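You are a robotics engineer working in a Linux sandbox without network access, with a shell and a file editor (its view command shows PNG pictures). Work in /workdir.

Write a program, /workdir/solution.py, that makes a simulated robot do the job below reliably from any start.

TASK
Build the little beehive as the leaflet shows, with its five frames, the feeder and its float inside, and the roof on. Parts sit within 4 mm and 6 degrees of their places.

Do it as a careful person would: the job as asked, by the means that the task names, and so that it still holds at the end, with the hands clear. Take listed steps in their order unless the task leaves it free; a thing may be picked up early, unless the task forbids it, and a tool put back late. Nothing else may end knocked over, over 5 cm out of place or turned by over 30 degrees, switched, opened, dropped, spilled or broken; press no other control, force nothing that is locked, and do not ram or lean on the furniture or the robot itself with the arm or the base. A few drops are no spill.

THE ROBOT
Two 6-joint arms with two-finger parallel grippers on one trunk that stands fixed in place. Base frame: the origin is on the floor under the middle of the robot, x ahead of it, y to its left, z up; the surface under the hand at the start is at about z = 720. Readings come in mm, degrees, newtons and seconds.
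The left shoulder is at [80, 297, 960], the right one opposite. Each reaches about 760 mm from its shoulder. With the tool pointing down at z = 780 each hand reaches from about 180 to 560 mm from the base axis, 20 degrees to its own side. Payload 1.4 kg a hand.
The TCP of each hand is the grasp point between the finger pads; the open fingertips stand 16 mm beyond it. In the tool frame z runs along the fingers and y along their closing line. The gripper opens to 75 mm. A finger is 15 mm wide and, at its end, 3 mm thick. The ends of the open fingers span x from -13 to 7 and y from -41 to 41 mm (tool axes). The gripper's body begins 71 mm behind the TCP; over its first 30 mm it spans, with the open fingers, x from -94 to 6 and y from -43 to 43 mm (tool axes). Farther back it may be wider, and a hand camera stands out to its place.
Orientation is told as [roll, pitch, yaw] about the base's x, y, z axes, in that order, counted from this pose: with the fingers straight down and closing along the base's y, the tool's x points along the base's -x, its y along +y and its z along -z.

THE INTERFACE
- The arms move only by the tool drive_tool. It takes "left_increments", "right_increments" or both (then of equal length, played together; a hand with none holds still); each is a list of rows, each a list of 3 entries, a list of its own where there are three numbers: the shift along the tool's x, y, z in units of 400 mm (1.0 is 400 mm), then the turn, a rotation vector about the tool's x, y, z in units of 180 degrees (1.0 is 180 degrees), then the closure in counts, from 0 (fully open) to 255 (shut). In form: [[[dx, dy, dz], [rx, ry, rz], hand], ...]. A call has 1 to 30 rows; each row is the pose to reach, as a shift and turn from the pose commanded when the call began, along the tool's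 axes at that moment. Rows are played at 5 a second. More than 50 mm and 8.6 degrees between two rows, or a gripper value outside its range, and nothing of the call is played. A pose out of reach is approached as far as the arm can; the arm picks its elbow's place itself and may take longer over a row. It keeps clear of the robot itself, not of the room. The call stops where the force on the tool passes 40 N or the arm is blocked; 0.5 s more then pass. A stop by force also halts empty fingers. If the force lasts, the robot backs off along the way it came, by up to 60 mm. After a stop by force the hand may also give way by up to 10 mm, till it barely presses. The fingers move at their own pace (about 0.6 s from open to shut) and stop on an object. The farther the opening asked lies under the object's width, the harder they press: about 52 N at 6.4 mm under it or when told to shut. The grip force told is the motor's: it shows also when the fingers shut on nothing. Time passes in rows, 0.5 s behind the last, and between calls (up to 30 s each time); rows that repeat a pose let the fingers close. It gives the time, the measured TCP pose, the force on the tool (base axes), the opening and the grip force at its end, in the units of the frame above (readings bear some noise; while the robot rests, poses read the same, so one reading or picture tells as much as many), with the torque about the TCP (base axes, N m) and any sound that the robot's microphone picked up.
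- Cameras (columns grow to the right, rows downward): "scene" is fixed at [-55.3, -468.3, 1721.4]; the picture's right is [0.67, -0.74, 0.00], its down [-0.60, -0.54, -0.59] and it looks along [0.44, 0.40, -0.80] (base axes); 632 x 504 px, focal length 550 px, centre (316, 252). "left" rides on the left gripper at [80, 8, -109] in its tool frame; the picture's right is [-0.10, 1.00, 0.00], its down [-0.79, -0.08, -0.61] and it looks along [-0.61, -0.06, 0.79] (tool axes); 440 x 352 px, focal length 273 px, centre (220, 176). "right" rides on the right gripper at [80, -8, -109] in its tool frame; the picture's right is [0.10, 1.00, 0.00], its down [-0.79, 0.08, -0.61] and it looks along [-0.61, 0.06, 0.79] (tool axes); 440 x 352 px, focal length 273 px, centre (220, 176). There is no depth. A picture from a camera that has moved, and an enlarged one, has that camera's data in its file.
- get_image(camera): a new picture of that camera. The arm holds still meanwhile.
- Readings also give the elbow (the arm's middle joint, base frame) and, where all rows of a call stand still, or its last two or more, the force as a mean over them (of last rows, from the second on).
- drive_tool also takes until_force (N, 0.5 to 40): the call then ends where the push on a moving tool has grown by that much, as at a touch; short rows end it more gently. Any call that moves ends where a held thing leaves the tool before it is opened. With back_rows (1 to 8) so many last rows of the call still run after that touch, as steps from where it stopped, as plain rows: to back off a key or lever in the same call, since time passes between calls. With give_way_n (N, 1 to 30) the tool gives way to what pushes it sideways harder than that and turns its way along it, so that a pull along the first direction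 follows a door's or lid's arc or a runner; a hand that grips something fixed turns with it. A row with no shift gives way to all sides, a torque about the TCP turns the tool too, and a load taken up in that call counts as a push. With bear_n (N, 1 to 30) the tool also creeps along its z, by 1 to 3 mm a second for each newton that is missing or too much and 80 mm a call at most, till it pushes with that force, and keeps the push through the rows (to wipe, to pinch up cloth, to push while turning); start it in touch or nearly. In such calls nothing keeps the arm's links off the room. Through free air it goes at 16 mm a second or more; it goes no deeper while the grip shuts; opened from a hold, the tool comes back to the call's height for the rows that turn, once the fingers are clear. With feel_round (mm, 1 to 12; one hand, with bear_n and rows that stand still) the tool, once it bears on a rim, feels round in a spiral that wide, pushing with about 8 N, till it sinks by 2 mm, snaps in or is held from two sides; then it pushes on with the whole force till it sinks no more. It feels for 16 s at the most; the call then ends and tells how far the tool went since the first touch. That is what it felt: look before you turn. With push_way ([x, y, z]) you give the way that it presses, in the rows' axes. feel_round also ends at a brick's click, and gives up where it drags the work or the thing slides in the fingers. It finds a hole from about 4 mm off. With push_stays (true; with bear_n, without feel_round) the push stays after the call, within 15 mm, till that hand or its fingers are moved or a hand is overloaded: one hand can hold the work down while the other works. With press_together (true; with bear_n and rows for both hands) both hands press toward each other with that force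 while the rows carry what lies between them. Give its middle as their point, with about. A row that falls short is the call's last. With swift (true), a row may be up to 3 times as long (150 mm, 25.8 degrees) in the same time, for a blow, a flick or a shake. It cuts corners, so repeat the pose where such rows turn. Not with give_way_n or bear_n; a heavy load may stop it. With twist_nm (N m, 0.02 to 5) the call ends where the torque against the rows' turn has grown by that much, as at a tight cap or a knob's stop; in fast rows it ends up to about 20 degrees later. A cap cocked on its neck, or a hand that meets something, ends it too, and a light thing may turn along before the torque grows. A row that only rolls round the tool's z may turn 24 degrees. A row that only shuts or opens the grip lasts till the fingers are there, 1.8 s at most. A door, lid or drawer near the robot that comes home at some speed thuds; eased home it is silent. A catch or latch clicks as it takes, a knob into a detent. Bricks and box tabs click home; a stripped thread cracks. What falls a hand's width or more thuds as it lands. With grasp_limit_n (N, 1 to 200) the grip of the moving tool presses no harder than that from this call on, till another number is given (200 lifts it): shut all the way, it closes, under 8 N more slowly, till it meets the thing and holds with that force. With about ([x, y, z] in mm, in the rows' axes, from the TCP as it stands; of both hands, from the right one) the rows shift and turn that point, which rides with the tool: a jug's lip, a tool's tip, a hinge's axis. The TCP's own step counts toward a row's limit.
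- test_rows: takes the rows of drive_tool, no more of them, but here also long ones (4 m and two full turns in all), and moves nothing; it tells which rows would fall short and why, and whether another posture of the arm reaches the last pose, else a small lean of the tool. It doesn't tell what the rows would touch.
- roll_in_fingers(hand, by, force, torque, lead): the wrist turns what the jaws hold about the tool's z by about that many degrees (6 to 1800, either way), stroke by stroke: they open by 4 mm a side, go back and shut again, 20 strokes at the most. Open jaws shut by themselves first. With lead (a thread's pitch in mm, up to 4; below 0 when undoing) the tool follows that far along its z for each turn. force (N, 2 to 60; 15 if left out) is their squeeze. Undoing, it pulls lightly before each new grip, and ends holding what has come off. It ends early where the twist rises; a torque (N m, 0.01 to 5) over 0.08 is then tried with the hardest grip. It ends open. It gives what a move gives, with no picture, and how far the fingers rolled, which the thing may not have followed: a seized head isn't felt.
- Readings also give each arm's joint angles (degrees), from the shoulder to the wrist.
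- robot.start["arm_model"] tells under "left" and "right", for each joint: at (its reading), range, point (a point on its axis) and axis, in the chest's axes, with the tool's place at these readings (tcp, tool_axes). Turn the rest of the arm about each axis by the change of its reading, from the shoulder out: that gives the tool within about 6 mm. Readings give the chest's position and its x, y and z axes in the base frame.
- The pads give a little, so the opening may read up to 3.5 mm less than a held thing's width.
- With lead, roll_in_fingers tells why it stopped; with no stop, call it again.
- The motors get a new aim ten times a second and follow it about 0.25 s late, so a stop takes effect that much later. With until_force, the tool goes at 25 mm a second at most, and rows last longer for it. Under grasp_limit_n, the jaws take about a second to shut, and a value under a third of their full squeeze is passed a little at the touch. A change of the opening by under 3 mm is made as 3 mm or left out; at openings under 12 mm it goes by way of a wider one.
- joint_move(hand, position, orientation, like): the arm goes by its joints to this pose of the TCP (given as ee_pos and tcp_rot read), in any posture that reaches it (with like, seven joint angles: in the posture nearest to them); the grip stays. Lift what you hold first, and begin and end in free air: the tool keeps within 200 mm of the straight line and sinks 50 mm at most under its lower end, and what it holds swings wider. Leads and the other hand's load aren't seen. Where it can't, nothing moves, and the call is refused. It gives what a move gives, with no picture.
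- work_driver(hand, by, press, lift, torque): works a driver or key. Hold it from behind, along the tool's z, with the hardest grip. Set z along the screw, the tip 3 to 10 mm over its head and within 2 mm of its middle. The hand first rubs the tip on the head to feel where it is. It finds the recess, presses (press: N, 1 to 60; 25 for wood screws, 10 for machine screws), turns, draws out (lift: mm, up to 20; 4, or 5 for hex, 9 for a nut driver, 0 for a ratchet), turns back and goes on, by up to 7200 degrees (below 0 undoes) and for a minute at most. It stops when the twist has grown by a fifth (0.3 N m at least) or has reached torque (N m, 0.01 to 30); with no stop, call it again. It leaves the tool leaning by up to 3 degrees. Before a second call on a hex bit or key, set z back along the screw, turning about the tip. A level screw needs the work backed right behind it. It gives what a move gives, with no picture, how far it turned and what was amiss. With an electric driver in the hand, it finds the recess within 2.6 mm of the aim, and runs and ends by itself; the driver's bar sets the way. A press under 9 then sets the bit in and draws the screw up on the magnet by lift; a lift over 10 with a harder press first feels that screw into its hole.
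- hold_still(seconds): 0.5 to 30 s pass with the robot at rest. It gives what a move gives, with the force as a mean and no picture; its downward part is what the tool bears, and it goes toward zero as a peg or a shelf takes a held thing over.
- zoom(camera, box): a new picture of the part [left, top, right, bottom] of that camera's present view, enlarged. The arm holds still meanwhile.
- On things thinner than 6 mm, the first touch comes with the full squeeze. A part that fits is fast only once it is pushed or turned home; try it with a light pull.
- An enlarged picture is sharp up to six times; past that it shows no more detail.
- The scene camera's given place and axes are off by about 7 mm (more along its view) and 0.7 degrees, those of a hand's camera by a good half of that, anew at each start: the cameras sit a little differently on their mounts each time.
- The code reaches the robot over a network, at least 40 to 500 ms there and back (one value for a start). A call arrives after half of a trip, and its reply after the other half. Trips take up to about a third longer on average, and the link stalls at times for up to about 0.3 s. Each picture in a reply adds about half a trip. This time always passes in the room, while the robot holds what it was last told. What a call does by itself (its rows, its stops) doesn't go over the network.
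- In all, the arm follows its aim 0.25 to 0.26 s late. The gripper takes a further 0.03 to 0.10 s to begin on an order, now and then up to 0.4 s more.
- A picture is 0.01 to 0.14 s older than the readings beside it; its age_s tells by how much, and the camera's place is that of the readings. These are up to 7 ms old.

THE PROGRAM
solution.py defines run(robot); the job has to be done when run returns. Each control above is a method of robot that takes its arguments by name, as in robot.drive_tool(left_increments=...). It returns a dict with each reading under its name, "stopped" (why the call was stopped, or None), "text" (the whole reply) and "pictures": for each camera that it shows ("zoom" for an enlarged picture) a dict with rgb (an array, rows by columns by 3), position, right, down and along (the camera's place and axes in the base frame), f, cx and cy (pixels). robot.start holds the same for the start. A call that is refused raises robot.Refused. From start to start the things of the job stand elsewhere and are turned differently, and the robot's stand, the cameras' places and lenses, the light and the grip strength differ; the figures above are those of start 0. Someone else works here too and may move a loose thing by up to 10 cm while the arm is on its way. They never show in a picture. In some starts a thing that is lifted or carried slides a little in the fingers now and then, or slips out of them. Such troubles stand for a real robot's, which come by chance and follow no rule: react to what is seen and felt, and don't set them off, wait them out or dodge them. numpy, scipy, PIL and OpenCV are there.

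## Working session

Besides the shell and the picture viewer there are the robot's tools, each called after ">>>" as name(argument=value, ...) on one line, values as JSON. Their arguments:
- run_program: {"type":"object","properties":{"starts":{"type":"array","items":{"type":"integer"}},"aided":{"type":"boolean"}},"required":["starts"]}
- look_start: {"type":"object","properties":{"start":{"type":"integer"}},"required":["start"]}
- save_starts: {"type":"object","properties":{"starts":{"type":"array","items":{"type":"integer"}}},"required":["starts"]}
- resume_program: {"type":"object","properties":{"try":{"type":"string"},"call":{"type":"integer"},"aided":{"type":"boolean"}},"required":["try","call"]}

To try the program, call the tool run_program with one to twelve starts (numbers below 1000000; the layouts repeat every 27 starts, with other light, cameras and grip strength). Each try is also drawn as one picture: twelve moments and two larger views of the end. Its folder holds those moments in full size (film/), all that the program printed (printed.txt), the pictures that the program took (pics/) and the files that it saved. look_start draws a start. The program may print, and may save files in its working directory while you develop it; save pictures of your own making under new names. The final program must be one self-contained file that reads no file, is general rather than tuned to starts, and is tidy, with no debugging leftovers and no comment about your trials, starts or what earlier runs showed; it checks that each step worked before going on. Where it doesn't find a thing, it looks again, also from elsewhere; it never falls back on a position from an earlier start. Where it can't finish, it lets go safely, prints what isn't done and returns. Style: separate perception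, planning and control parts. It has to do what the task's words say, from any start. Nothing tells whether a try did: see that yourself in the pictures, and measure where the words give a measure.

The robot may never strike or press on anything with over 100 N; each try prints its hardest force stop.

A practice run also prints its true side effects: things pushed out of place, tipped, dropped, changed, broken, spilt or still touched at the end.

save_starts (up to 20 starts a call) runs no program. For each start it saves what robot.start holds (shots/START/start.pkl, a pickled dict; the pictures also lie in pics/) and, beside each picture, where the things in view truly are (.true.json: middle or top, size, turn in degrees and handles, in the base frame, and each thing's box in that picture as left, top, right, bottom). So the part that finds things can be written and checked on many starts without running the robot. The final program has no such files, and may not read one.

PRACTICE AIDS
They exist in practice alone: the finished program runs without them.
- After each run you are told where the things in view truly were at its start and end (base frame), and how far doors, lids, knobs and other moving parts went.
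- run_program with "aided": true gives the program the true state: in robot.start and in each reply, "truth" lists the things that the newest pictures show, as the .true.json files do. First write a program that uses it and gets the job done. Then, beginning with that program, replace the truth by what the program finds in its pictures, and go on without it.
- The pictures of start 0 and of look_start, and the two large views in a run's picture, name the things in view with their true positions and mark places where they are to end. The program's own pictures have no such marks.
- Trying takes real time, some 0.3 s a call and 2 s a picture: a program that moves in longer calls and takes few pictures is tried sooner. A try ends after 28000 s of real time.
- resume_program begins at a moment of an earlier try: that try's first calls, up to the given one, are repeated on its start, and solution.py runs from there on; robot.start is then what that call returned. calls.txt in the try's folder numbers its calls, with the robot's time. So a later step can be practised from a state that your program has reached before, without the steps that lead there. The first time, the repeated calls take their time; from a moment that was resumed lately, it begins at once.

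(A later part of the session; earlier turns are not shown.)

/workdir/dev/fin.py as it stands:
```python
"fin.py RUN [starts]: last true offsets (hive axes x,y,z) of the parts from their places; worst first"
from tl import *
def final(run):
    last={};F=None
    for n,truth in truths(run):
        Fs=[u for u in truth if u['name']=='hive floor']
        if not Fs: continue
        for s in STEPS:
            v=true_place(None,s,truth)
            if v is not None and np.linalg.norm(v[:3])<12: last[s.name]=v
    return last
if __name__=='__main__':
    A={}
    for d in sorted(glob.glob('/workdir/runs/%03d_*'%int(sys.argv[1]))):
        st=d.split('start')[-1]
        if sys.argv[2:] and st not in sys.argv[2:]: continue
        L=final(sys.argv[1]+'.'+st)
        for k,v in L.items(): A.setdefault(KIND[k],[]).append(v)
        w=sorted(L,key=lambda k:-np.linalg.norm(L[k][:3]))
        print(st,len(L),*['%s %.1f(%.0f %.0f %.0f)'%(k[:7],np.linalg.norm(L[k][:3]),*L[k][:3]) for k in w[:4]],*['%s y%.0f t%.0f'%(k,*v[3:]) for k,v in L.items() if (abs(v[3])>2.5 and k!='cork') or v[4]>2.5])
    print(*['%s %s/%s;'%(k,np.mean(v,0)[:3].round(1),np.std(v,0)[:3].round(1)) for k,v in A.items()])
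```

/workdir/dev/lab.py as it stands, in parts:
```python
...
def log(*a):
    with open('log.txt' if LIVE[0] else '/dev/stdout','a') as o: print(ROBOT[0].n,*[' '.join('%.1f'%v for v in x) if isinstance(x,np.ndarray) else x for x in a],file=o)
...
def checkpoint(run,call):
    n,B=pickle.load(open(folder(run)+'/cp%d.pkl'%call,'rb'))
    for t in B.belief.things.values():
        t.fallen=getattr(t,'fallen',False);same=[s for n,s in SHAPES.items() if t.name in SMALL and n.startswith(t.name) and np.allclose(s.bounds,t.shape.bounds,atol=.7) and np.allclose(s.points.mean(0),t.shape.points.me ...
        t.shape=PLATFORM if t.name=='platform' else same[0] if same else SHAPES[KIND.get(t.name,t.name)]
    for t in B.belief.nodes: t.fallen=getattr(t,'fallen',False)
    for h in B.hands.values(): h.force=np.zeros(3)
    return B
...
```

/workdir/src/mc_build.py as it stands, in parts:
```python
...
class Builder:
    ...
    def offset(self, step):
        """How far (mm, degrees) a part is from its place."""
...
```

>>> run_program(starts=[225,226,227,228,229,243,244,245,246,247,248,249], aided=true)

```text
start 225: the program ran to its end; ended at 1031 s after 815 calls; force stops 0; side effects: none; picture: runs/052_start225/film.png
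truly, at the start (base frame, mm): hive floor middle [514.0, 162.0, 785.0], turned 105.0 degrees; hive end wall middle [475.0, 530.0, 785.0], turned -90.0 degrees; hive end wall middle [475.0, 493.0, 785.0], turned -90.0 degrees; hive front wall middle [475.0, 450.0, 785.0], turned 0.0 degrees; hive back wall middle [475.0, 397.0, 785.0], turned 0.0 degrees; notched runner middle [475.0, 353.0, 743.0], turned 0.0 degrees; notched runner middle [475.0, 320.0, 743.0], turned 0.0 degrees; comb frame middle [505.0, -22.0, 774.0], turned -90.0 degrees; comb frame middle [505.0, -62.0, 774.0], turned -90.0 degrees; comb frame middle [505.0, -102.0, 774.0], turned -90.0 degrees; comb frame middle [505.0, -142.0, 774.0], turned -90.0 degrees; comb frame middle [505.0, -182.0, 774.0], turned -90.0 degrees; syrup feeder middle [505.0, -222.0, 774.0], turned -90.0 degrees; feeder float middle [333.0, 31.0, 726.0], turned -28.0 degrees; entrance block middle [321.0, 479.0, 735.0], turned -152.0 degrees; crown board middle [414.0, 715.0, 734.0], turned 37.0 degrees
truly, at the end (base frame, mm): hive floor middle [369.0, 140.0, 785.0], turned -94.0 degrees; hive end wall middle [381.0, 32.0, 792.0], turned -94.0 degrees; hive front wall middle [319.0, 143.0, 792.0], turned 86.0 degrees; entrance block middle [301.0, 145.0, 750.0], turned 86.0 degrees; crown board middle [389.0, 140.0, 859.0], turned 86.0 degrees; feed hole cork middle [389.0, 140.0, 858.0], turned 117.0 degrees; hive roof middle [390.0, 140.0, 867.0], turned 86.0 degrees
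661 the crown board has slipped out of the fingers
759 the roof has slipped out of the fingers
done

start 226: the program ran to its end; ended at 1154 s after 881 calls; force stops 0; side effects: none; picture: runs/052_start226/film.png
truly, at the start (base frame, mm): hive floor middle [520.0, 43.0, 785.0], turned -83.0 degrees; hive end wall middle [525.0, 430.0, 785.0], turned -90.0 degrees; hive end wall middle [525.0, 393.0, 785.0], turned -90.0 degrees; hive front wall middle [525.0, 349.0, 785.0], turned 0.0 degrees; hive back wall middle [525.0, 296.0, 785.0], turned 0.0 degrees; notched runner middle [525.0, 253.0, 743.0], turned 0.0 degrees; notched runner middle [525.0, 220.0, 743.0], turned 0.0 degrees; comb frame middle [555.0, -122.0, 774.0], turned -90.0 degrees; comb frame middle [555.0, -162.0, 774.0], turned -90.0 degrees; comb frame middle [555.0, -202.0, 774.0], turned -90.0 degrees; comb frame middle [555.0, -242.0, 774.0], turned -90.0 degrees; comb frame middle [555.0, -282.0, 774.0], turned -90.0 degrees; syrup feeder middle [555.0, -322.0, 774.0], turned -90.0 degrees; feeder float middle [335.0, -220.0, 726.0], turned -25.0 degrees; entrance block middle [321.0, 324.0, 735.0], turned 87.0 degrees; crown board middle [456.0, 598.0, 734.0], turned 8.0 degrees
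truly, at the end (base frame, mm): hive floor middle [401.0, 27.0, 785.0], turned -173.0 degrees; hive front wall middle [396.0, 76.0, 792.0], turned 7.0 degrees; hive back wall middle [413.0, -61.0, 792.0], turned -173.0 degrees; crown board middle [403.0, 8.0, 859.0], turned -172.0 degrees; feed hole cork middle [404.0, 8.0, 858.0], turned 173.0 degrees; hive roof middle [403.0, 9.0, 867.0], turned 8.0 degrees
done

start 227: the program ran to its end; ended at 1550 s after 842 calls; force stops 0; side effects: none; picture: runs/052_start227/film.png
truly, at the start (base frame, mm): hive floor middle [451.0, 100.0, 785.0], turned -95.0 degrees; hive end wall middle [475.0, 480.0, 785.0], turned -90.0 degrees; hive end wall middle [475.0, 443.0, 785.0], turned -90.0 degrees; hive front wall middle [475.0, 400.0, 785.0], turned 0.0 degrees; hive back wall middle [475.0, 347.0, 785.0], turned 0.0 degrees; notched runner middle [475.0, 303.0, 743.0], turned 0.0 degrees; notched runner middle [475.0, 270.0, 743.0], turned 0.0 degrees; comb frame middle [505.0, -72.0, 774.0], turned -90.0 degrees; comb frame middle [505.0, -112.0, 774.0], turned -90.0 degrees; comb frame middle [505.0, -152.0, 774.0], turned -90.0 degrees; comb frame middle [505.0, -192.0, 774.0], turned -90.0 degrees; comb frame middle [505.0, -232.0, 774.0], turned -90.0 degrees; syrup feeder middle [505.0, -272.0, 774.0], turned -90.0 degrees; feeder float middle [378.0, -124.0, 726.0], turned -169.0 degrees; entrance block middle [276.0, 158.0, 735.0], turned 50.0 degrees; crown board middle [457.0, 654.0, 734.0], turned 38.0 degrees
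truly, at the end (base frame, mm): hive floor middle [409.0, 91.0, 785.0], turned -95.0 degrees; hive end wall middle [438.0, 195.0, 792.0], turned -94.0 degrees; hive front wall middle [359.0, 94.0, 792.0], turned 85.0 degrees; entrance block middle [342.0, 97.0, 750.0], turned 85.0 degrees; crown board middle [428.0, 90.0, 859.0], turned -95.0 degrees; feed hole cork middle [428.0, 89.0, 858.0], turned 68.0 degrees; hive roof middle [427.0, 91.0, 867.0], turned -95.0 degrees
done

start 228: the program ran to its end; ended at 1082 s after 766 calls; force stops 0; side effects: none; picture: runs/052_start228/film.png
truly, at the start (base frame, mm): hive floor middle [371.0, 152.0, 785.0], turned -18.0 degrees; hive end wall middle [425.0, 530.0, 785.0], turned -90.0 degrees; hive end wall middle [425.0, 493.0, 785.0], turned -90.0 degrees; hive front wall middle [425.0, 450.0, 785.0], turned 0.0 degrees; hive back wall middle [425.0, 397.0, 785.0], turned 0.0 degrees; notched runner middle [425.0, 353.0, 743.0], turned 0.0 degrees; notched runner middle [425.0, 320.0, 743.0], turned 0.0 degrees; comb frame middle [455.0, -22.0, 774.0], turned -90.0 degrees; comb frame middle [455.0, -62.0, 774.0], turned -90.0 degrees; comb frame middle [455.0, -102.0, 774.0], turned -90.0 degrees; comb frame middle [455.0, -142.0, 774.0], turned -90.0 degrees; comb frame middle [455.0, -182.0, 774.0], turned -90.0 degrees; syrup feeder middle [455.0, -222.0, 774.0], turned -90.0 degrees; feeder float middle [319.0, -146.0, 726.0], turned -91.0 degrees; entrance block middle [255.0, 539.0, 735.0], turned 88.0 degrees; crown board middle [414.0, 719.0, 734.0], turned 64.0 degrees
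truly, at the end (base frame, mm): hive floor middle [322.0, 167.0, 785.0], turned -148.0 degrees; hive front wall middle [296.0, 210.0, 792.0], turned 32.0 degrees; entrance block middle [286.0, 225.0, 750.0], turned 32.0 degrees; crown board middle [333.0, 153.0, 859.0], turned -148.0 degrees; feed hole cork middle [334.0, 154.0, 858.0], turned 33.0 degrees; hive roof middle [334.0, 152.0, 867.0], turned 32.0 degrees
done

start 229: the program ran to its end; ended at 1069 s after 755 calls; force stops 0; side effects: none; picture: runs/052_start229/film.png
truly, at the start (base frame, mm): hive floor middle [353.0, 139.0, 785.0], turned -88.0 degrees; hive end wall middle [375.0, 530.0, 785.0], turned -90.0 degrees; hive end wall middle [375.0, 493.0, 785.0], turned -90.0 degrees; hive front wall middle [375.0, 449.0, 785.0], turned 0.0 degrees; hive back wall middle [375.0, 396.0, 785.0], turned 0.0 degrees; notched runner middle [375.0, 353.0, 743.0], turned 0.0 degrees; notched runner middle [375.0, 320.0, 743.0], turned 0.0 degrees; comb frame middle [405.0, -22.0, 774.0], turned -90.0 degrees; comb frame middle [405.0, -62.0, 774.0], turned -90.0 degrees; comb frame middle [405.0, -102.0, 774.0], turned -90.0 degrees; comb frame middle [405.0, -142.0, 774.0], turned -90.0 degrees; comb frame middle [405.0, -182.0, 774.0], turned -90.0 degrees; syrup feeder middle [405.0, -222.0, 774.0], turned -90.0 degrees; feeder float middle [262.0, -97.0, 726.0], turned -138.0 degrees; crown board middle [331.0, 718.0, 734.0], turned 96.0 degrees; feed hole cork middle [232.0, -186.0, 732.0], turned 80.0 degrees
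truly, at the end (base frame, mm): hive floor middle [370.0, 141.0, 785.0], turned -98.0 degrees; hive end wall middle [404.0, 244.0, 792.0], turned -98.0 degrees; hive front wall middle [321.0, 147.0, 792.0], turned 82.0 degrees; entrance block middle [303.0, 149.0, 750.0], turned -98.0 degrees; crown board middle [389.0, 138.0, 859.0], turned 83.0 degrees; feed hole cork middle [389.0, 137.0, 858.0], turned 71.0 degrees; hive roof middle [389.0, 138.0, 867.0], turned -97.0 degrees
done

start 243: the program ran to its end; ended at 1075 s after 838 calls; force stops 0; side effects: none; picture: runs/052_start243/film.png
truly, at the start (base frame, mm): hive floor middle [484.0, 207.0, 785.0], turned 179.0 degrees; hive end wall middle [475.0, 580.0, 785.0], turned -90.0 degrees; hive end wall middle [475.0, 543.0, 785.0], turned -90.0 degrees; hive front wall middle [475.0, 500.0, 785.0], turned 0.0 degrees; hive back wall middle [475.0, 447.0, 785.0], turned 0.0 degrees; notched runner middle [475.0, 403.0, 743.0], turned 0.0 degrees; notched runner middle [475.0, 370.0, 743.0], turned 0.0 degrees; comb frame middle [505.0, 28.0, 774.0], turned -90.0 degrees; comb frame middle [505.0, -12.0, 774.0], turned -90.0 degrees; comb frame middle [505.0, -52.0, 774.0], turned -90.0 degrees; comb frame middle [505.0, -92.0, 774.0], turned -90.0 degrees; comb frame middle [505.0, -132.0, 774.0], turned -90.0 degrees; syrup feeder middle [505.0, -172.0, 774.0], turned -90.0 degrees; feeder float middle [348.0, -10.0, 726.0], turned -3.0 degrees; entrance block middle [309.0, 352.0, 735.0], turned -97.0 degrees; crown board middle [557.0, 756.0, 734.0], turned 158.0 degrees
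truly, at the end (base frame, mm): hive floor middle [341.0, 172.0, 785.0], turned -152.0 degrees; hive end wall middle [255.0, 106.0, 792.0], turned -152.0 degrees; crown board middle [349.0, 155.0, 859.0], turned 27.0 degrees; feed hole cork middle [349.0, 154.0, 858.0], turned 50.0 degrees; hive roof middle [349.0, 155.0, 867.0], turned -153.0 degrees
done

start 244: the program ran to its end; ended at 1238 s after 915 calls; force stops 0; side effects: none; picture: runs/052_start244/film.png
truly, at the start (base frame, mm): hive floor middle [475.0, 43.0, 785.0], turned -81.0 degrees; hive end wall middle [525.0, 430.0, 785.0], turned -90.0 degrees; hive end wall middle [525.0, 393.0, 785.0], turned -90.0 degrees; hive front wall middle [525.0, 349.0, 785.0], turned 0.0 degrees; hive back wall middle [525.0, 296.0, 785.0], turned 0.0 degrees; notched runner middle [525.0, 253.0, 743.0], turned 0.0 degrees; notched runner middle [525.0, 220.0, 743.0], turned 0.0 degrees; comb frame middle [555.0, -122.0, 774.0], turned -90.0 degrees; comb frame middle [555.0, -162.0, 774.0], turned -90.0 degrees; comb frame middle [555.0, -202.0, 774.0], turned -90.0 degrees; comb frame middle [555.0, -242.0, 774.0], turned -90.0 degrees; comb frame middle [555.0, -282.0, 774.0], turned -90.0 degrees; syrup feeder middle [555.0, -322.0, 774.0], turned -90.0 degrees; feeder float middle [355.0, -189.0, 726.0], turned -141.0 degrees; entrance block middle [338.0, 241.0, 735.0], turned 118.0 degrees; crown board middle [493.0, 624.0, 734.0], turned -132.0 degrees
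truly, at the end (base frame, mm): hive floor middle [389.0, 33.0, 785.0], turned -170.0 degrees; hive end wall middle [288.0, -6.0, 792.0], turned -170.0 degrees; hive back wall middle [406.0, -54.0, 792.0], turned -170.0 degrees; comb frame middle [407.0, 18.0, 794.0], turned 10.0 degrees; comb frame middle [378.0, 12.0, 794.0], turned 10.0 degrees; crown board middle [391.0, 14.0, 859.0], turned -170.0 degrees; feed hole cork middle [390.0, 15.0, 858.0], turned -124.0 degrees; hive roof middle [392.0, 15.0, 867.0], turned 10.0 degrees
done

start 245: the program ran to its end; ended at 1542 s after 843 calls; force stops 0; side effects: none; picture: runs/052_start245/film.png
truly, at the start (base frame, mm): hive floor middle [441.0, 184.0, 785.0], turned 97.0 degrees; hive end wall middle [475.0, 580.0, 785.0], turned -90.0 degrees; hive end wall middle [475.0, 543.0, 785.0], turned -90.0 degrees; hive front wall middle [475.0, 499.0, 785.0], turned 0.0 degrees; hive back wall middle [475.0, 446.0, 785.0], turned 0.0 degrees; notched runner middle [475.0, 403.0, 743.0], turned 0.0 degrees; notched runner middle [475.0, 370.0, 743.0], turned 0.0 degrees; comb frame middle [505.0, 28.0, 774.0], turned -90.0 degrees; comb frame middle [505.0, -12.0, 774.0], turned -90.0 degrees; comb frame middle [505.0, -52.0, 774.0], turned -90.0 degrees; comb frame middle [505.0, -92.0, 774.0], turned -90.0 degrees; comb frame middle [505.0, -132.0, 774.0], turned -90.0 degrees; syrup feeder middle [505.0, -172.0, 774.0], turned -90.0 degrees; feeder float middle [290.0, -266.0, 726.0], turned 158.0 degrees; entrance block middle [291.0, 599.0, 735.0], turned 76.0 degrees; crown board middle [513.0, 765.0, 734.0], turned 152.0 degrees
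truly, at the end (base frame, mm): hive floor middle [354.0, 198.0, 785.0], turned -152.0 degrees; hive end wall middle [269.0, 132.0, 792.0], turned -152.0 degrees; hive back wall middle [398.0, 121.0, 792.0], turned -152.0 degrees; crown board middle [362.0, 181.0, 859.0], turned 28.0 degrees; feed hole cork middle [362.0, 181.0, 858.0], turned -142.0 degrees; hive roof middle [363.0, 182.0, 867.0], turned 28.0 degrees
287 no way to bring the entrance block to its place
done

start 246: the program ran to its end; ended at 1337 s after 807 calls; force stops 0; side effects: none; picture: runs/052_start246/film.png
truly, at the start (base frame, mm): hive floor middle [409.0, 161.0, 785.0], turned 170.0 degrees; hive end wall middle [425.0, 530.0, 785.0], turned -90.0 degrees; hive end wall middle [425.0, 493.0, 785.0], turned -90.0 degrees; hive front wall middle [425.0, 449.0, 785.0], turned 0.0 degrees; hive back wall middle [425.0, 396.0, 785.0], turned 0.0 degrees; notched runner middle [425.0, 353.0, 743.0], turned 0.0 degrees; notched runner middle [425.0, 320.0, 743.0], turned 0.0 degrees; comb frame middle [455.0, -22.0, 774.0], turned -90.0 degrees; comb frame middle [455.0, -62.0, 774.0], turned -90.0 degrees; comb frame middle [455.0, -102.0, 774.0], turned -90.0 degrees; comb frame middle [455.0, -142.0, 774.0], turned -90.0 degrees; comb frame middle [455.0, -182.0, 774.0], turned -90.0 degrees; syrup feeder middle [455.0, -222.0, 774.0], turned -90.0 degrees; feeder float middle [277.0, -261.0, 726.0], turned 108.0 degrees; entrance block middle [230.0, 275.0, 735.0], turned 112.0 degrees; crown board middle [573.0, 744.0, 734.0], turned -155.0 degrees
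truly, at the end (base frame, mm): hive floor middle [338.0, 127.0, 785.0], turned -151.0 degrees; hive end wall middle [255.0, 58.0, 792.0], turned -151.0 degrees; crown board middle [347.0, 111.0, 859.0], turned -151.0 degrees; feed hole cork middle [348.0, 111.0, 858.0], turned 42.0 degrees; hive roof middle [348.0, 111.0, 867.0], turned 29.0 degrees
done

start 247: the program ran to its end; ended at 1058 s after 833 calls; force stops 0; side effects: none; picture: runs/052_start247/film.png
truly, at the start (base frame, mm): hive floor middle [420.0, 146.0, 785.0], turned -95.0 degrees; hive end wall middle [425.0, 530.0, 785.0], turned -90.0 degrees; hive end wall middle [425.0, 493.0, 785.0], turned -90.0 degrees; hive front wall middle [425.0, 449.0, 785.0], turned 0.0 degrees; hive back wall middle [425.0, 396.0, 785.0], turned 0.0 degrees; notched runner middle [425.0, 353.0, 743.0], turned 0.0 degrees; notched runner middle [425.0, 320.0, 743.0], turned 0.0 degrees; comb frame middle [455.0, -22.0, 774.0], turned -90.0 degrees; comb frame middle [455.0, -62.0, 774.0], turned -90.0 degrees; comb frame middle [455.0, -102.0, 774.0], turned -90.0 degrees; comb frame middle [455.0, -142.0, 774.0], turned -90.0 degrees; comb frame middle [455.0, -182.0, 774.0], turned -90.0 degrees; syrup feeder middle [455.0, -222.0, 774.0], turned -90.0 degrees; feeder float middle [279.0, -66.0, 726.0], turned 123.0 degrees; entrance block middle [241.0, 377.0, 735.0], turned -153.0 degrees; crown board middle [479.0, 719.0, 734.0], turned 161.0 degrees
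truly, at the end (base frame, mm): hive floor middle [408.0, 148.0, 785.0], turned -94.0 degrees; hive end wall middle [419.0, 40.0, 792.0], turned -94.0 degrees; hive front wall middle [358.0, 151.0, 792.0], turned 86.0 degrees; entrance block middle [341.0, 153.0, 750.0], turned 86.0 degrees; crown board middle [428.0, 146.0, 859.0], turned 85.0 degrees; feed hole cork middle [429.0, 146.0, 858.0], turned -160.0 degrees; hive roof middle [427.0, 146.0, 867.0], turned -95.0 degrees
done

start 248: the program ran to its end; ended at 1235 s after 769 calls; force stops 0; side effects: none; picture: runs/052_start248/film.png
truly, at the start (base frame, mm): hive floor middle [293.0, 14.0, 785.0], turned -86.0 degrees; hive end wall middle [375.0, 380.0, 785.0], turned -90.0 degrees; hive end wall middle [375.0, 343.0, 785.0], turned -90.0 degrees; hive front wall middle [375.0, 299.0, 785.0], turned 0.0 degrees; hive back wall middle [375.0, 246.0, 785.0], turned 0.0 degrees; notched runner middle [375.0, 203.0, 743.0], turned 0.0 degrees; notched runner middle [375.0, 170.0, 743.0], turned 0.0 degrees; comb frame middle [405.0, -172.0, 774.0], turned -90.0 degrees; comb frame middle [405.0, -212.0, 774.0], turned -90.0 degrees; comb frame middle [405.0, -252.0, 774.0], turned -90.0 degrees; comb frame middle [405.0, -292.0, 774.0], turned -90.0 degrees; comb frame middle [405.0, -332.0, 774.0], turned -90.0 degrees; syrup feeder middle [405.0, -372.0, 774.0], turned -90.0 degrees; feeder float middle [247.0, -292.0, 726.0], turned -180.0 degrees; entrance block middle [193.0, 360.0, 735.0], turned -31.0 degrees; crown board middle [442.0, 559.0, 734.0], turned -117.0 degrees
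truly, at the end (base frame, mm): hive floor middle [326.0, 13.0, 785.0], turned -165.0 degrees; hive end wall middle [229.0, -34.0, 792.0], turned -165.0 degrees; comb frame middle [345.0, -1.0, 794.0], turned 15.0 degrees; crown board middle [331.0, -6.0, 859.0], turned -165.0 degrees; feed hole cork middle [330.0, -7.0, 858.0], turned -70.0 degrees; hive roof middle [331.0, -6.0, 867.0], turned -164.0 degrees
done

start 249: the program ran to its end; ended at 1021 s after 821 calls; force stops 0; side effects: none; picture: runs/052_start249/film.png
truly, at the start (base frame, mm): hive floor middle [373.0, 181.0, 785.0], turned -91.0 degrees; hive end wall middle [375.0, 580.0, 785.0], turned -90.0 degrees; hive end wall middle [375.0, 543.0, 785.0], turned -90.0 degrees; hive front wall middle [375.0, 500.0, 785.0], turned 0.0 degrees; hive back wall middle [375.0, 447.0, 785.0], turned 0.0 degrees; notched runner middle [375.0, 403.0, 743.0], turned 0.0 degrees; notched runner middle [375.0, 370.0, 743.0], turned 0.0 degrees; comb frame middle [405.0, 28.0, 774.0], turned -90.0 degrees; comb frame middle [405.0, -12.0, 774.0], turned -90.0 degrees; comb frame middle [405.0, -52.0, 774.0], turned -90.0 degrees; comb frame middle [405.0, -92.0, 774.0], turned -90.0 degrees; comb frame middle [405.0, -132.0, 774.0], turned -90.0 degrees; syrup feeder middle [405.0, -172.0, 774.0], turned -90.0 degrees; feeder float middle [211.0, -1.0, 726.0], turned 29.0 degrees; entrance block middle [187.0, 105.0, 735.0], turned 57.0 degrees; crown board middle [370.0, 747.0, 734.0], turned 31.0 degrees
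truly, at the end (base frame, mm): hive floor middle [330.0, 202.0, 785.0], turned -142.0 degrees; hive end wall middle [258.0, 120.0, 792.0], turned -142.0 degrees; hive roof middle [343.0, 188.0, 867.0], turned 38.0 degrees
81 the floor has been moved
done
```

```bash
cd /workdir/dev; OMP_NUM_THREADS=1 python3 fin.py 52; for d in ../runs/052*; do echo $d; sed -n '/== cork/,$p' $d/log.txt | grep -v "watch\|reach\|in hand\|choose\|TRUE" | sed '/== roof/,/placed/{/placed/!d}' | cut -c1-130; done
```

```text
225 15 back wa 1.8(2 0 -0) end wal 1.7(1 2 -0) crown b 1.7(-1 1 0) runner  1.7(1 -1 0)
226 15 end wal 3.3(-1 3 -0) float 2.3(-2 1 -0) feeder 2.1(-2 0 0) frame 3 2.0(-2 1 0)
227 17 feeder 2.5(-1 2 0) end wal 2.3(0 2 -0) entranc 2.1(-0 2 0) roof 2.0(-2 -1 0)
228 16 cork 3.7(-3 -2 0) crown b 2.4(-2 -1 0) runner  2.1(-2 0 0) feeder 2.0(-1 -2 0)
229 15 entranc 2.3(1 2 0) frame 4 1.9(1 1 0) end wal 1.9(-0 2 -0) front w 1.6(1 1 -0)
243 15 frame 1 1.6(-0 2 0) runner  1.5(-1 1 0) frame 3 1.5(-0 1 0) end wal 1.4(1 -1 -0) runner 2 y0 t4
244 15 frame 2 2.5(-1 2 0) entranc 2.3(0 2 0) end wal 1.8(-0 2 -0) back wa 1.7(-2 -0 -0)
245 16 back wa 2.7(-3 -0 -0) end wal 2.1(-0 -2 -0) runner  2.0(-2 0 0) frame 4 1.7(-1 2 0)
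246 15 float 3.5(-3 1 -0) frame 5 3.3(-3 -1 0) feeder 2.6(-3 0 0) frame 2 2.6(-3 0 0)
247 16 frame 1 2.3(1 2 0) entranc 2.2(-0 2 0) cork 2.1(1 2 0) end wal 1.7(1 2 -0)
248 15 entranc 1.5(1 1 0) frame 4 1.4(0 -1 0) end wal 1.3(-0 1 -0) frame 5 1.2(0 -1 0)
249 15 frame 4 2.0(0 2 0) end wal 1.7(1 -1 -0) frame 1 1.6(-0 2 0) end wal 1.5(1 1 -0)
end wall [ 0.2  0.5 -0.2]/[0.5 1.3 0. ]; back wall [-0.5 -0.3 -0.2]/[1.2 0.4 0. ]; front wall [ 0.1  0.6 -0.2]/[0.9 0.4 0. ]; entrance block [0.3 1.4 0.3]/[0.6 0.6 0. ]; runner [-0.3  0.1  0.1]/[1.1 0.6 0. ]; frame [-0.3  0.5  0.3]/[0.9 0.9 0. ]; feeder [-0.6  0.2  0.2]/[0.9 1.1 0. ]; float [-0.3  0.3 -0. ]/[1.2 0.6 0. ]; crown board [0.1 0.  0.3]/[0.9 0.7 0. ]; cork [-0.4 -0.   0.5]/[1.7 1.3 0. ]; roof [-1.6 -1.2  0.5]/[0. 0. 0.];
../runs/052_start225
700 == cork t=1783
700 plan cork left 75
719 align 0.5 0.4 -0.1 -0.2 0.1 -0.2 0.23
723 pushed 0.6 0.2 1.6 0.2 0.1 -0.2
727 down 0.6 0.0 -0.2 -0.1 -0.1 -0.1
731 crept 0.8 -0.2 -0.0 0.7 0.6 0.5 0.1 -0.2 90.1
735 crept -0.2 0.4 -0.0 -0.3 1.1 0.4 -0.0 -0.3 90.2
739 align 0.1 -0.3 0.9 -0.2 0.0 -0.1 0.24
743 down 0.6 0.2 0.1 0.3 0.1 -0.1
747 placed 1.1 1.8 -0.6 0.3 -0.6 0.1
747 NOTE board -1.4 0.3 -0.0 true -1.3 -0.1 0.3 0.0 0.0 cork None
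810 placed 1.5 -1.5 0.5 -0.2 0.1 -0.0
../runs/052_start226
788 == cork t=2080
788 plan cork left 86
809 align 0.6 0.0 1.9 -0.1 -0.2 -0.1 0.17
813 pushed -0.6 0.5 2.6 0.7 0.1 -0.2
817 down -0.2 -0.9 -0.5 0.3 -0.1 -0.3
821 crept 1.1 3.0 0.0 1.9 1.9 0.8 -0.3 1.4 179.7
825 crept 0.9 0.9 0.0 1.1 0.1 2.5 0.3 0.4 -179.9
829 align -0.4 0.8 3.7 -0.3 0.4 -0.2 0.19
833 align 0.7 0.8 0.2 -0.3 -0.1 -0.2 0.17
837 down 0.8 0.5 -0.7 -0.2 -0.4 0.1
841 placed 0.0 0.5 0.6 0.3 -1.3 0.4
841 NOTE board 1.0 0.1 0.0 true 0.2 -1.0 0.3 1.0 0.0 cork None
877 placed 1.0 -0.8 0.5 -0.0 0.0 0.1
../runs/052_start227
732 == cork t=2441
732 plan cork left 87
751 align -0.4 -0.1 0.8 0.2 -0.8 -0.1 0.18
755 pushed 0.4 -0.8 4.4 -0.2 -0.6 -0.1
759 down 0.9 -0.6 -0.3 -0.4 -0.4 -0.1
763 crept -0.7 -0.9 0.0 0.2 0.5 3.1 -0.2 -0.1 90.0
767 crept -0.6 -0.6 0.0 0.4 0.7 2.9 -0.1 -0.0 89.9
771 crept -0.6 -0.4 0.0 0.6 1.0 1.3 -0.3 -0.1 90.0
775 align 1.0 -0.7 1.7 -0.3 -0.3 -0.0 0.22
779 down 0.9 -0.6 -0.2 -0.2 -0.3 -0.1
783 placed 0.2 0.9 -0.4 0.6 -0.5 0.0
783 NOTE board -0.6 -0.6 0.0 true -0.7 -0.1 0.3 0.0 0.0 cork None
838 placed -0.5 -0.5 -0.6 0.1 -0.1 0.0
../runs/052_start228
666 == cork t=1872
666 plan cork left 91
684 align -0.3 0.2 0.3 -0.2 -0.5 0.0 0.17
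688 pushed -0.3 0.5 3.9 -0.1 -0.2 0.1
692 down -0.1 0.4 0.3 -0.3 -0.5 0.0
696 crept 1.4 1.1 -0.0 0.8 0.8 0.0 -0.5 1.1 90.1
700 crept -0.8 -0.5 -0.0 -1.5 -1.0 1.7 -0.4 0.9 89.8
704 align -0.6 0.9 2.1 0.4 0.3 0.0 0.19
708 align -0.5 0.4 0.3 0.1 -0.3 -0.2 0.18
712 down -0.0 0.3 -0.1 -0.7 -1.5 -0.2
716 placed -1.1 2.0 -0.8 0.5 0.1 -0.2
716 NOTE board -1.3 -0.7 -0.0 true -1.9 -1.4 0.3 0.0 0.0 cork -3.3 -1.7 0.5 1.0 0.0
761 placed -1.8 -0.5 0.4 0.1 -0.0 -0.2
../runs/052_start229
656 == cork t=1783
656 plan cork left 10
675 align -0.3 -1.0 0.3 0.1 0.3 -0.4 0.18
679 align -0.2 -0.6 -0.9 -0.1 0.3 -0.4 0.16
683 pushed 0.6 -0.2 3.2 -0.4 0.2 -0.3
687 down -0.5 -0.2 0.2 -0.6 0.4 -0.0
691 crept -2.1 0.6 0.0 -1.4 -0.1 0.3 -0.5 -0.1 90.2
695 crept 0.0 0.3 0.0 0.7 -0.5 1.3 0.2 -0.2 89.8
699 align 0.1 -0.7 2.2 0.1 -0.3 0.1 0.24
703 align 0.2 -0.7 0.3 0.0 -0.2 0.1 0.21
707 down 0.1 -0.7 0.5 0.0 0.0 0.1
711 placed 0.2 -1.0 -0.4 0.2 -0.4 0.6
711 NOTE board 0.4 0.1 0.0 true 0.3 0.1 0.3 1.0 0.0 cork None
750 placed 0.8 0.3 0.4 0.3 -0.2 0.4
../runs/052_start243
724 == cork t=1863
724 plan cork left 87
745 align -1.0 -0.9 -0.7 0.1 -0.1 -0.2 0.20
749 align 0.3 -0.2 -0.6 -0.2 0.0 -0.0 0.18
753 pushed 0.6 -0.8 1.5 -1.3 -0.6 -0.0
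757 down 0.7 -0.8 -0.1 -1.2 -0.9 -0.1
761 crept 0.2 -0.3 0.0 -0.2 1.1 1.5 0.8 -0.5 179.1
765 align -0.4 -1.0 -0.3 -0.1 0.0 -0.1 0.22
769 down -0.3 -1.0 -0.2 -0.4 -0.2 -0.0
773 placed -0.4 -1.1 -0.1 -0.3 -0.8 -0.5
773 NOTE board 0.3 0.2 0.0 true 0.9 -0.3 0.3 -1.0 0.0 cork None
833 placed 0.3 -0.5 0.6 -0.0 0.2 -0.7
../runs/052_start244
789 == cork t=2235
789 plan cork right 87
809 align 1.0 -0.5 -0.3 0.3 -0.4 -0.0 0.45
813 align 1.3 0.3 -0.0 -0.2 -0.4 0.3 0.44
817 align 0.9 1.0 -0.6 -0.1 0.1 0.2 0.44
821 align 1.0 0.2 -0.3 -0.1 0.1 0.2 0.44
825 align -0.2 0.3 0.7 -0.0 0.2 0.0 0.44
829 pushed 0.7 -1.2 2.5 -0.1 0.3 0.1
833 down 0.6 -0.7 -0.1 0.3 0.2 0.2
837 crept 0.5 2.6 0.0 -0.7 1.7 0.0 0.9 -0.3 -89.9
841 crept 0.6 1.9 0.0 -0.5 0.9 0.5 0.4 0.3 -90.5
845 crept 0.6 1.3 0.0 -1.1 -0.2 2.3 -0.4 0.4 -90.4
849 crept 0.6 -0.2 0.0 -0.6 -1.7 2.8 -0.6 -0.0 -90.2
853 align 1.5 -0.5 3.1 -0.2 -0.4 0.0 1.09
857 align 1.5 -0.2 1.1 -0.1 -0.2 -0.0 1.09
861 align 1.2 -0.1 1.9 -0.0 -0.2 0.0 1.08
865 down 0.7 0.4 -0.2 0.5 0.1 0.0
869 placed 1.0 1.3 -0.6 0.0 0.2 -0.2
869 NOTE board 0.7 -0.7 0.0 true 1.3 -0.0 0.3 0.0 0.0 cork None
911 placed 0.2 0.4 0.2 0.0 -0.2 -0.4
../runs/052_start245
744 == cork t=2606
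744 plan cork left 82
762 align -0.1 -0.9 0.0 -0.1 -0.4 -0.3 0.22
766 pushed 0.3 -0.8 3.2 -0.9 -0.2 -0.4
770 down 0.4 -0.2 0.2 0.5 0.4 -0.2
774 crept -1.9 0.0 0.0 -1.6 0.6 2.2 0.4 1.6 89.8
778 crept -0.2 -0.3 0.0 0.3 0.4 3.7 0.6 0.7 90.1
782 align -0.9 -0.5 1.9 0.2 -0.1 0.2 0.31
786 down -0.7 -0.2 -0.3 0.2 0.2 0.2
790 placed -1.3 -0.5 0.7 0.5 0.4 0.3
790 NOTE board 0.3 -0.6 0.0 true 0.9 -0.3 0.3 0.0 0.0 cork 0.9 -0.3 0.5 10.0 0.0
838 placed -0.0 -1.1 0.1 0.1 0.2 -0.1
../runs/052_start246
725 == cork t=2271
725 plan cork left 82
742 align -0.8 0.5 0.7 0.2 0.1 -0.0 0.75
745 pushed -0.3 0.2 4.0 -0.1 -0.3 -0.0
748 down -0.7 -0.1 0.6 -0.3 -0.5 -0.1
751 crept 1.5 -0.2 0.0 1.1 -0.6 1.0 -0.2 -0.4 90.0
754 crept 1.2 -0.1 0.0 0.2 0.7 1.3 -0.1 -0.4 90.0
757 crept 0.6 -0.2 0.0 -0.4 0.2 1.9 0.0 -0.3 90.0
760 align 0.1 1.0 1.9 -0.0 -0.2 -0.0 0.84
763 down -0.2 0.7 0.6 0.1 -0.1 -0.1
766 placed 0.0 0.6 0.8 0.2 0.0 -0.1
766 NOTE board 0.3 -0.3 0.0 true -0.1 -0.7 0.3 0.0 0.0 cork None
802 placed -0.8 -0.4 0.8 0.1 0.3 -0.0
../runs/052_start247
662 == cork t=1698
662 plan cork left 79
681 align -0.5 0.2 0.4 -0.5 0.1 0.2 0.22
685 pushed 0.5 -0.7 2.8 0.5 0.3 0.4
689 down 0.5 -1.0 0.3 -0.3 0.4 0.3
693 crept -1.0 1.4 0.0 -0.2 1.5 1.5 -0.3 0.7 -179.8
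697 crept -0.9 1.0 0.0 -0.1 1.4 2.1 -0.3 -0.0 -179.7
701 crept -0.4 -0.1 0.0 0.4 0.3 3.7 -0.3 -0.3 -179.7
705 align -0.7 -0.4 2.2 -0.1 0.1 -0.1 0.21
709 align -0.5 -0.1 1.6 0.0 0.0 -0.2 0.18
713 down -0.4 0.0 -0.1 0.3 0.1 -0.2
717 placed -0.7 2.9 0.4 -0.4 0.1 -0.1
717 plan cork left 71
736 align -0.1 -0.3 -0.8 0.1 -0.8 -0.1 0.18
740 pushed -0.1 0.1 2.5 -1.7 0.6 -0.0
744 down 0.1 -0.0 -0.3 -0.4 0.2 0.0
748 crept 0.2 -2.2 0.0 0.6 -1.0 0.9 -0.3 -0.0 179.9
752 crept 0.1 -1.3 0.0 0.9 0.8 0.7 -0.6 -0.9 -180.0
756 crept -0.1 -1.0 0.0 -0.7 -0.5 0.9 2.8 4.3 179.6
760 crept -0.2 -0.8 0.0 -1.2 -0.6 3.0 1.0 1.5 179.8
764 moved cork 1 0.66/59 -> 0.84/59
764 align -0.9 -3.5 6.4 -4.9 2.7 0.1 0.28
768 align 0.0 -0.5 0.3 -0.2 0.2 0.2 0.22
772 down -0.2 -0.7 -0.2 -0.3 0.1 0.1
776 placed -0.5 -1.4 0.3 -0.7 -0.2 0.2
776 NOTE board 0.0 0.6 0.0 true 0.6 1.0 0.3 -1.0 0.0 cork 0.5 2.0 0.5 24.0 0.0
828 placed 0.0 0.4 0.2 0.1 -0.0 -0.1
../runs/052_start248
674 == cork t=2007
674 plan cork right 85
698 align -0.8 -0.1 0.8 -0.3 0.1 -0.1 0.17
702 pushed 0.4 -0.4 1.4 1.0 0.6 -0.1
706 down 0.0 0.0 -0.5 0.1 0.0 -0.1
710 crept -0.8 -1.4 0.0 -0.9 -0.7 0.4 -0.0 -0.2 -90.0
714 crept -0.6 -0.6 0.0 -0.4 0.2 1.7 -0.1 -0.2 -90.0
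718 crept -0.3 0.4 0.0 0.4 1.2 2.7 -0.2 0.1 -89.8
722 align -1.0 0.7 2.1 -0.1 -0.0 -0.0 0.17
726 down -0.9 0.6 -0.2 -0.1 0.1 -0.1
730 placed -1.8 0.4 -0.5 -0.4 0.6 0.3
730 NOTE board -0.1 0.9 0.0 true 0.1 0.5 0.3 0.0 0.0 cork None
765 placed 0.3 -0.7 0.4 -0.1 -0.1 0.5
../runs/052_start249
707 == cork t=1777
707 plan cork left 79
726 align 1.8 -1.4 -0.7 -0.8 -0.2 0.6 0.26
730 align -0.8 -1.0 0.9 -0.5 -0.2 0.2 0.24
734 align 1.3 1.0 0.7 -0.0 0.1 0.0 0.23
738 align -0.1 -0.8 0.3 -0.1 0.1 0.2 0.21
742 pushed 0.6 -0.3 1.6 -0.2 0.0 -0.0
746 down 0.8 -1.0 -0.0 -0.4 -0.2 -0.1
750 crept 2.9 0.5 0.0 1.3 -0.4 0.3 -0.3 0.2 -90.2
754 crept 1.0 0.6 0.0 -0.2 -0.3 1.4 -0.1 -0.0 -90.2
758 crept -0.0 0.6 0.0 -1.6 -0.2 2.5 0.1 -0.2 -90.1
762 align -0.6 -0.9 1.6 0.3 -0.1 -0.1 0.32
766 down 0.2 -0.6 0.4 0.1 -0.2 -0.1
770 placed -0.1 -0.9 -0.2 -1.3 -0.7 -0.2
770 NOTE board -0.4 0.5 0.0 true 0.4 0.9 0.3 0.0 0.0 cork None
816 placed 1.7 0.6 0.2 -0.0 -0.4 -0.3
```

```bash
cd /workdir/dev; cat fin.py; grep "placed\|TRUE\|slid\|crept\|== " ../runs/052_start246/log.txt | cut -c1-120 | head -70;  grep "placed\|TRUE\|slid\|== " ../runs/052_start226/log.txt | head -12
```

```text
"fin.py RUN [starts]: last true offsets (hive axes x,y,z) of the parts from their places; worst first"
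from tl import *
def final(run):
    last={};F=None
    for n,truth in truths(run):
        Fs=[u for u in truth if u['name']=='hive floor']
        if not Fs: continue
        for s in STEPS:
            v=true_place(None,s,truth)
            if v is not None and np.linalg.norm(v[:3])<12: last[s.name]=v
    return last
if __name__=='__main__':
    A={}
    for d in sorted(glob.glob('/workdir/runs/%03d_*'%int(sys.argv[1]))):
        st=d.split('start')[-1]
        if sys.argv[2:] and st not in sys.argv[2:]: continue
        L=final(sys.argv[1]+'.'+st)
        for k,v in L.items(): A.setdefault(KIND[k],[]).append(v)
        w=sorted(L,key=lambda k:-np.linalg.norm(L[k][:3]))
        print(st,len(L),*['%s %.1f(%.0f %.0f %.0f)'%(k[:7],np.linalg.norm(L[k][:3]),*L[k][:3]) for k in w[:4]],*['%s y%.0f t%.0f'%(k,*v[3:]) for k,v in L.items() if (abs(v[3])>2.5 and k!='cork') or v[4]>2.5])
    print(*['%s %s/%s;'%(k,np.mean(v,0)[:3].round(1),np.std(v,0)[:3].round(1)) for k,v in A.items()])
0 == start t=0
47 == end wall 1 t=177
66 slid floor -0.4 1.9 0.0 0.0 -0.0 -0.6
103 placed 0.0 0.0 0.1 0.1 -0.0 0.0
103 TRUE end wall 1 -0.3 1.0 -0.2 0.0 0.0
103 == end wall 2 t=379
141 placed 0.4 -0.2 0.1 0.2 0.1 -0.0
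141 TRUE end wall 2 0.1 -0.3 -0.2 0.0 0.0
141 == back wall t=490
172 placed -0.6 -0.3 0.2 0.0 -0.0 -0.0
172 TRUE back wall -1.2 -0.2 -0.2 0.0 0.0
172 == front wall t=598
212 placed 2.0 -0.5 0.0 -0.1 0.0 0.1
263 placed 0.9 -0.2 0.2 -0.0 -0.1 0.1
263 TRUE front wall -0.8 -0.3 -0.2 1.0 0.0
263 == entrance block t=860
297 placed 0.6 1.6 0.1 0.6 -0.1 -0.2
297 TRUE entrance block 0.3 1.7 0.3 0.0 0.0
297 == runner 1 t=950
325 placed 0.0 0.7 0.2 -3.5 -0.1 -0.0
325 TRUE runner 1 0.9 -1.9 0.1 0.0 5.0
325 == runner 2 t=1028
367 placed 1.3 -0.9 -0.2 4.1 0.1 -0.1
367 TRUE runner 2 -1.4 1.3 0.1 0.0 6.0
367 == frame 1 t=1152
422 placed 0.6 -1.3 -0.1 -1.5 -0.1 -0.7
422 TRUE frame 1 -1.7 -0.6 0.3 0.0 0.0
422 == frame 2 t=1315
471 placed 1.1 -0.8 -0.3 -1.6 -0.1 -0.7
471 TRUE frame 2 -1.6 -0.1 0.3 0.0 0.0
471 == frame 3 t=1452
509 placed 1.1 -1.9 -0.3 -1.8 -0.2 -0.8
509 TRUE frame 3 -1.6 0.4 0.3 0.0 0.0
509 == frame 4 t=1561
558 placed 0.1 -1.8 -0.3 -0.5 -0.3 -1.1
558 TRUE frame 4 -1.2 -0.4 0.3 -1.0 0.0
558 == frame 5 t=1731
594 placed 1.2 1.1 -0.2 1.4 -0.2 -1.2
594 TRUE frame 5 -1.7 -0.8 0.3 -1.0 0.0
594 == feeder t=1853
628 placed 0.9 -1.6 0.3 0.1 -0.0 -0.6
628 TRUE feeder -1.7 -0.3 0.2 0.0 0.0
628 == float t=1963
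664 placed -1.1 -1.1 1.4 0.2 0.1 -0.6
664 TRUE float -3.4 0.7 -0.0 1.0 0.0
664 == crown board t=2088
725 placed 0.5 -0.3 0.1 -0.0 -0.0 -0.1
725 TRUE crown board 1.2 -0.4 0.3 0.0 0.0
725 == cork t=2271
751 crept 1.5 -0.2 0.0 1.1 -0.6 1.0 -0.2 -0.4 90.0
754 crept 1.2 -0.1 0.0 0.2 0.7 1.3 -0.1 -0.4 90.0
757 crept 0.6 -0.2 0.0 -0.4 0.2 1.9 0.0 -0.3 90.0
766 placed 0.0 0.6 0.8 0.2 0.0 -0.1
766 TRUE cork None
766 == roof t=2397
802 placed -0.8 -0.4 0.8 0.1 0.3 -0.0
802 TRUE roof None
0 == start t=0
58 == end wall 1 t=203
96 slid floor -0.2 0.8 0.1 -0.0 0.0 0.3
144 placed 0.7 0.2 0.1 0.0 -0.1 0.0
144 TRUE end wall 1 -0.2 0.1 -0.2 0.0 0.0
144 == end wall 2 t=440
181 placed 1.3 0.2 0.1 0.1 -0.1 -0.1
181 TRUE end wall 2 -0.0 1.0 -0.2 0.0 0.0
181 == back wall t=527
224 placed -0.3 0.5 -0.1 0.2 -0.0 0.1
224 TRUE back wall -0.2 -0.2 -0.2 0.0 0.0
224 == front wall t=628
```

```bash
cd /workdir/dev; cat > est.py <<'E'
"est.py RUN...: the program's own last estimates of the offsets, before the crown board"
from lab import *
import sys
for run in sys.argv[1:]:
  for d in sorted(glob.glob('/workdir/runs/%03d_*'%int(run))):
    st=d.split('start')[-1];c=[int(l.split()[0]) for l in open(d+'/log.txt') if '== cork' in l]
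    if not c: continue
    B=checkpoint(run+'.'+st,c[0]);O={s.name:B.offset(s)[0] for s in STEPS[:-2]}
    w=sorted(O,key=lambda k:-O[k])
    print(run,st,*['%s %.1f%s'%(k,O[k],(inv(B.floor.pose)@B.things[k].pose-B.placed[k])[:2,3].round(1)) for k in w[:4]])
E
OMP_NUM_THREADS=1 python3 est.py 50 51 52
```

```text
50 168 float 2.2[-1.6  0. ] feeder 2.1[-1.5 -1.6] frame 1 2.0[-2.6  0.6] frame 2 1.8[-2.3 -0.3]
50 170 float 1.7[-0.   0.9] end wall 2 1.5[0.5 1.5] frame 2 1.4[-0.1  1.3] frame 1 1.4[-0.5  1.3]
50 172 frame 1 2.6[-2.7 -1.7] frame 3 2.2[-2.1 -1.2] back wall 2.1[-2.2 -0.1] float 2.0[-1.3  0.2]
50 196 frame 1 2.8[-3.4 -1.3] frame 2 2.6[-2.7 -1.8] runner 2 2.1[-2.1 -0.6] frame 5 1.8[-2.  -0.7]
50 198 frame 3 2.3[2.7 1.3] end wall 2 2.0[0.3 2.1] crown board 1.8[-0.9 -1.5] float 1.7[-0.7  0.5]
50 202 float 2.0[-1.1  0.2] frame 1 1.8[-1.7  1. ] frame 5 1.7[-1.4  1. ] frame 2 1.6[-0.7  1.3]
50 216 frame 5 2.1[-1.2 -1.7] frame 1 2.1[-2.9  0.1] float 1.7[-0.6 -0. ] entrance block 1.7[0.6 1.5]
50 217 end wall 2 2.2[-1.7 -2.1] float 1.8[-0.8  0. ] end wall 1 1.6[-0.3  1.5] frame 5 1.4[-1.1 -1.1]
50 218 frame 2 2.8[-4.1  0.7] frame 1 2.3[-3.5 -0.2] frame 4 1.9[-2.4  0.6] feeder 1.6[-1.7 -0.3]
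50 219 frame 1 3.2[-4.3  0.9] frame 2 2.3[-3.4  0.6] runner 1 1.8[-1.6 -0.3] float 1.8[ 0.3 -0.8]
51 193 frame 3 2.4[-1.6  2.1] frame 1 2.1[-2.6  1.6] float 1.7[ 0.1 -0. ] frame 2 1.6[-1.4  1.4]
51 194 frame 2 2.6[-3.1 -0.9] frame 1 2.3[-2.5 -1.5] frame 5 2.2[-2.7 -0.4] frame 4 2.2[-2.7 -0.5]
51 195 float 3.1[-2.7  0.5] frame 1 2.4[-3.2  0.3] feeder 2.1[-2.  -1.5] runner 1 2.1[-2.  -0.5]
51 197 frame 2 1.7[-1.2  1.5] float 1.6[0.4 0.5] frame 4 1.6[-0.4  1.4] frame 3 1.5[0.4 1.4]
51 199 end wall 2 1.9[-2.5 -1.4] entrance block 1.8[0.7 2.2] float 1.8[0.2 0.6] frame 1 1.7[-0.4 -2. ]
51 200 frame 4 1.8[0.5 1.6] float 1.7[ 0.2 -0.5] runner 2 1.6[-1.5 -0. ] feeder 1.4[-0.3  1.3]
51 201 frame 1 2.0[-3.1  0.5] float 1.5[-0.5 -0.2] frame 3 1.5[-2.   0.1] frame 2 1.3[-1.4  0.6]
51 220 float 1.8[-0.8  0.6] end wall 2 1.5[-0.3  1.6] frame 1 1.5[-2.6  0.3] end wall 1 1.4[0.  1.5]
51 221 frame 2 2.4[-3.5 -0.8] frame 1 2.4[-3.4  0.4] frame 3 1.8[-2.8 -0.5] frame 4 1.7[-2.1 -0.3]
51 222 runner 1 1.9[-1.8 -0.6] frame 5 1.7[-1.3  1.3] float 1.6[-0.4 -0.2] frame 1 1.4[-1.7  0.1]
51 223 frame 2 2.2[-2.5 -1.7] float 1.9[-1.1  0.6] frame 1 1.7[-2.2 -0.6] entrance block 1.6[-0.5  1.2]
52 225 crown board 2.0[ 1.6 -1. ] float 1.9[-0.6  1.1] feeder 1.4[-0.9  1.4] end wall 2 1.1[0.3 1.1]
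52 226 crown board 3.4[-0.8  3.3] float 2.3[-1.8 -0.8] entrance block 1.9[1.  1.8] frame 5 1.7[-2.  -0.7]
52 227 end wall 1 1.8[0.3 1.9] frame 2 1.8[1.  1.6] float 1.8[ 0.8 -0.5] crown board 1.8[-0.1 -1.8]
52 228 crown board 2.8[2.3 1.5] runner 2 1.8[-1.7  0.3] frame 1 1.6[-1.3  1.2] float 1.6[-0.4  0.1]
52 229 crown board 2.7[-2.6  0.7] frame 4 2.2[1.7 1.3] frame 3 2.0[1.4 1.3] entrance block 1.8[0.4 1.8]
52 243 frame 1 2.4[-2.7  1.2] crown board 2.0[-0.3 -2. ] frame 4 1.8[-1.3  1.4] frame 3 1.7[-1.6  1. ]
52 244 crown board 3.0[0.7 2.9] frame 3 2.6[-3.2 -1.3] back wall 2.6[-2.7  0.5] frame 2 2.3[-2.   1.3]
52 245 crown board 2.7[-2.6 -0.3] frame 1 2.2[-3.   0.9] frame 2 2.2[-3.  1.] end wall 1 1.9[-0.8 -1.9]
52 246 frame 2 2.9[-3.6  0.7] frame 1 2.6[-3.4  0.6] feeder 2.4[-2.4 -0.5] front wall 2.3[-2.3  0.6]
52 247 crown board 2.8[-1.4  2.4] runner 1 1.9[ 1.5 -0.4] float 1.8[0.3 0.3] front wall 1.5[1.2 0.5]
52 248 crown board 2.1[-0.6 -2. ] frame 1 1.9[-2.8  0.2] float 1.6[-0.1 -0.1] frame 2 1.5[-2.2  0.2]
52 249 crown board 3.0[2.9 0.4] frame 4 2.2[0.9 2. ] frame 1 2.2[-2.1  1.5] runner 1 1.8[-1.7  0. ]
```

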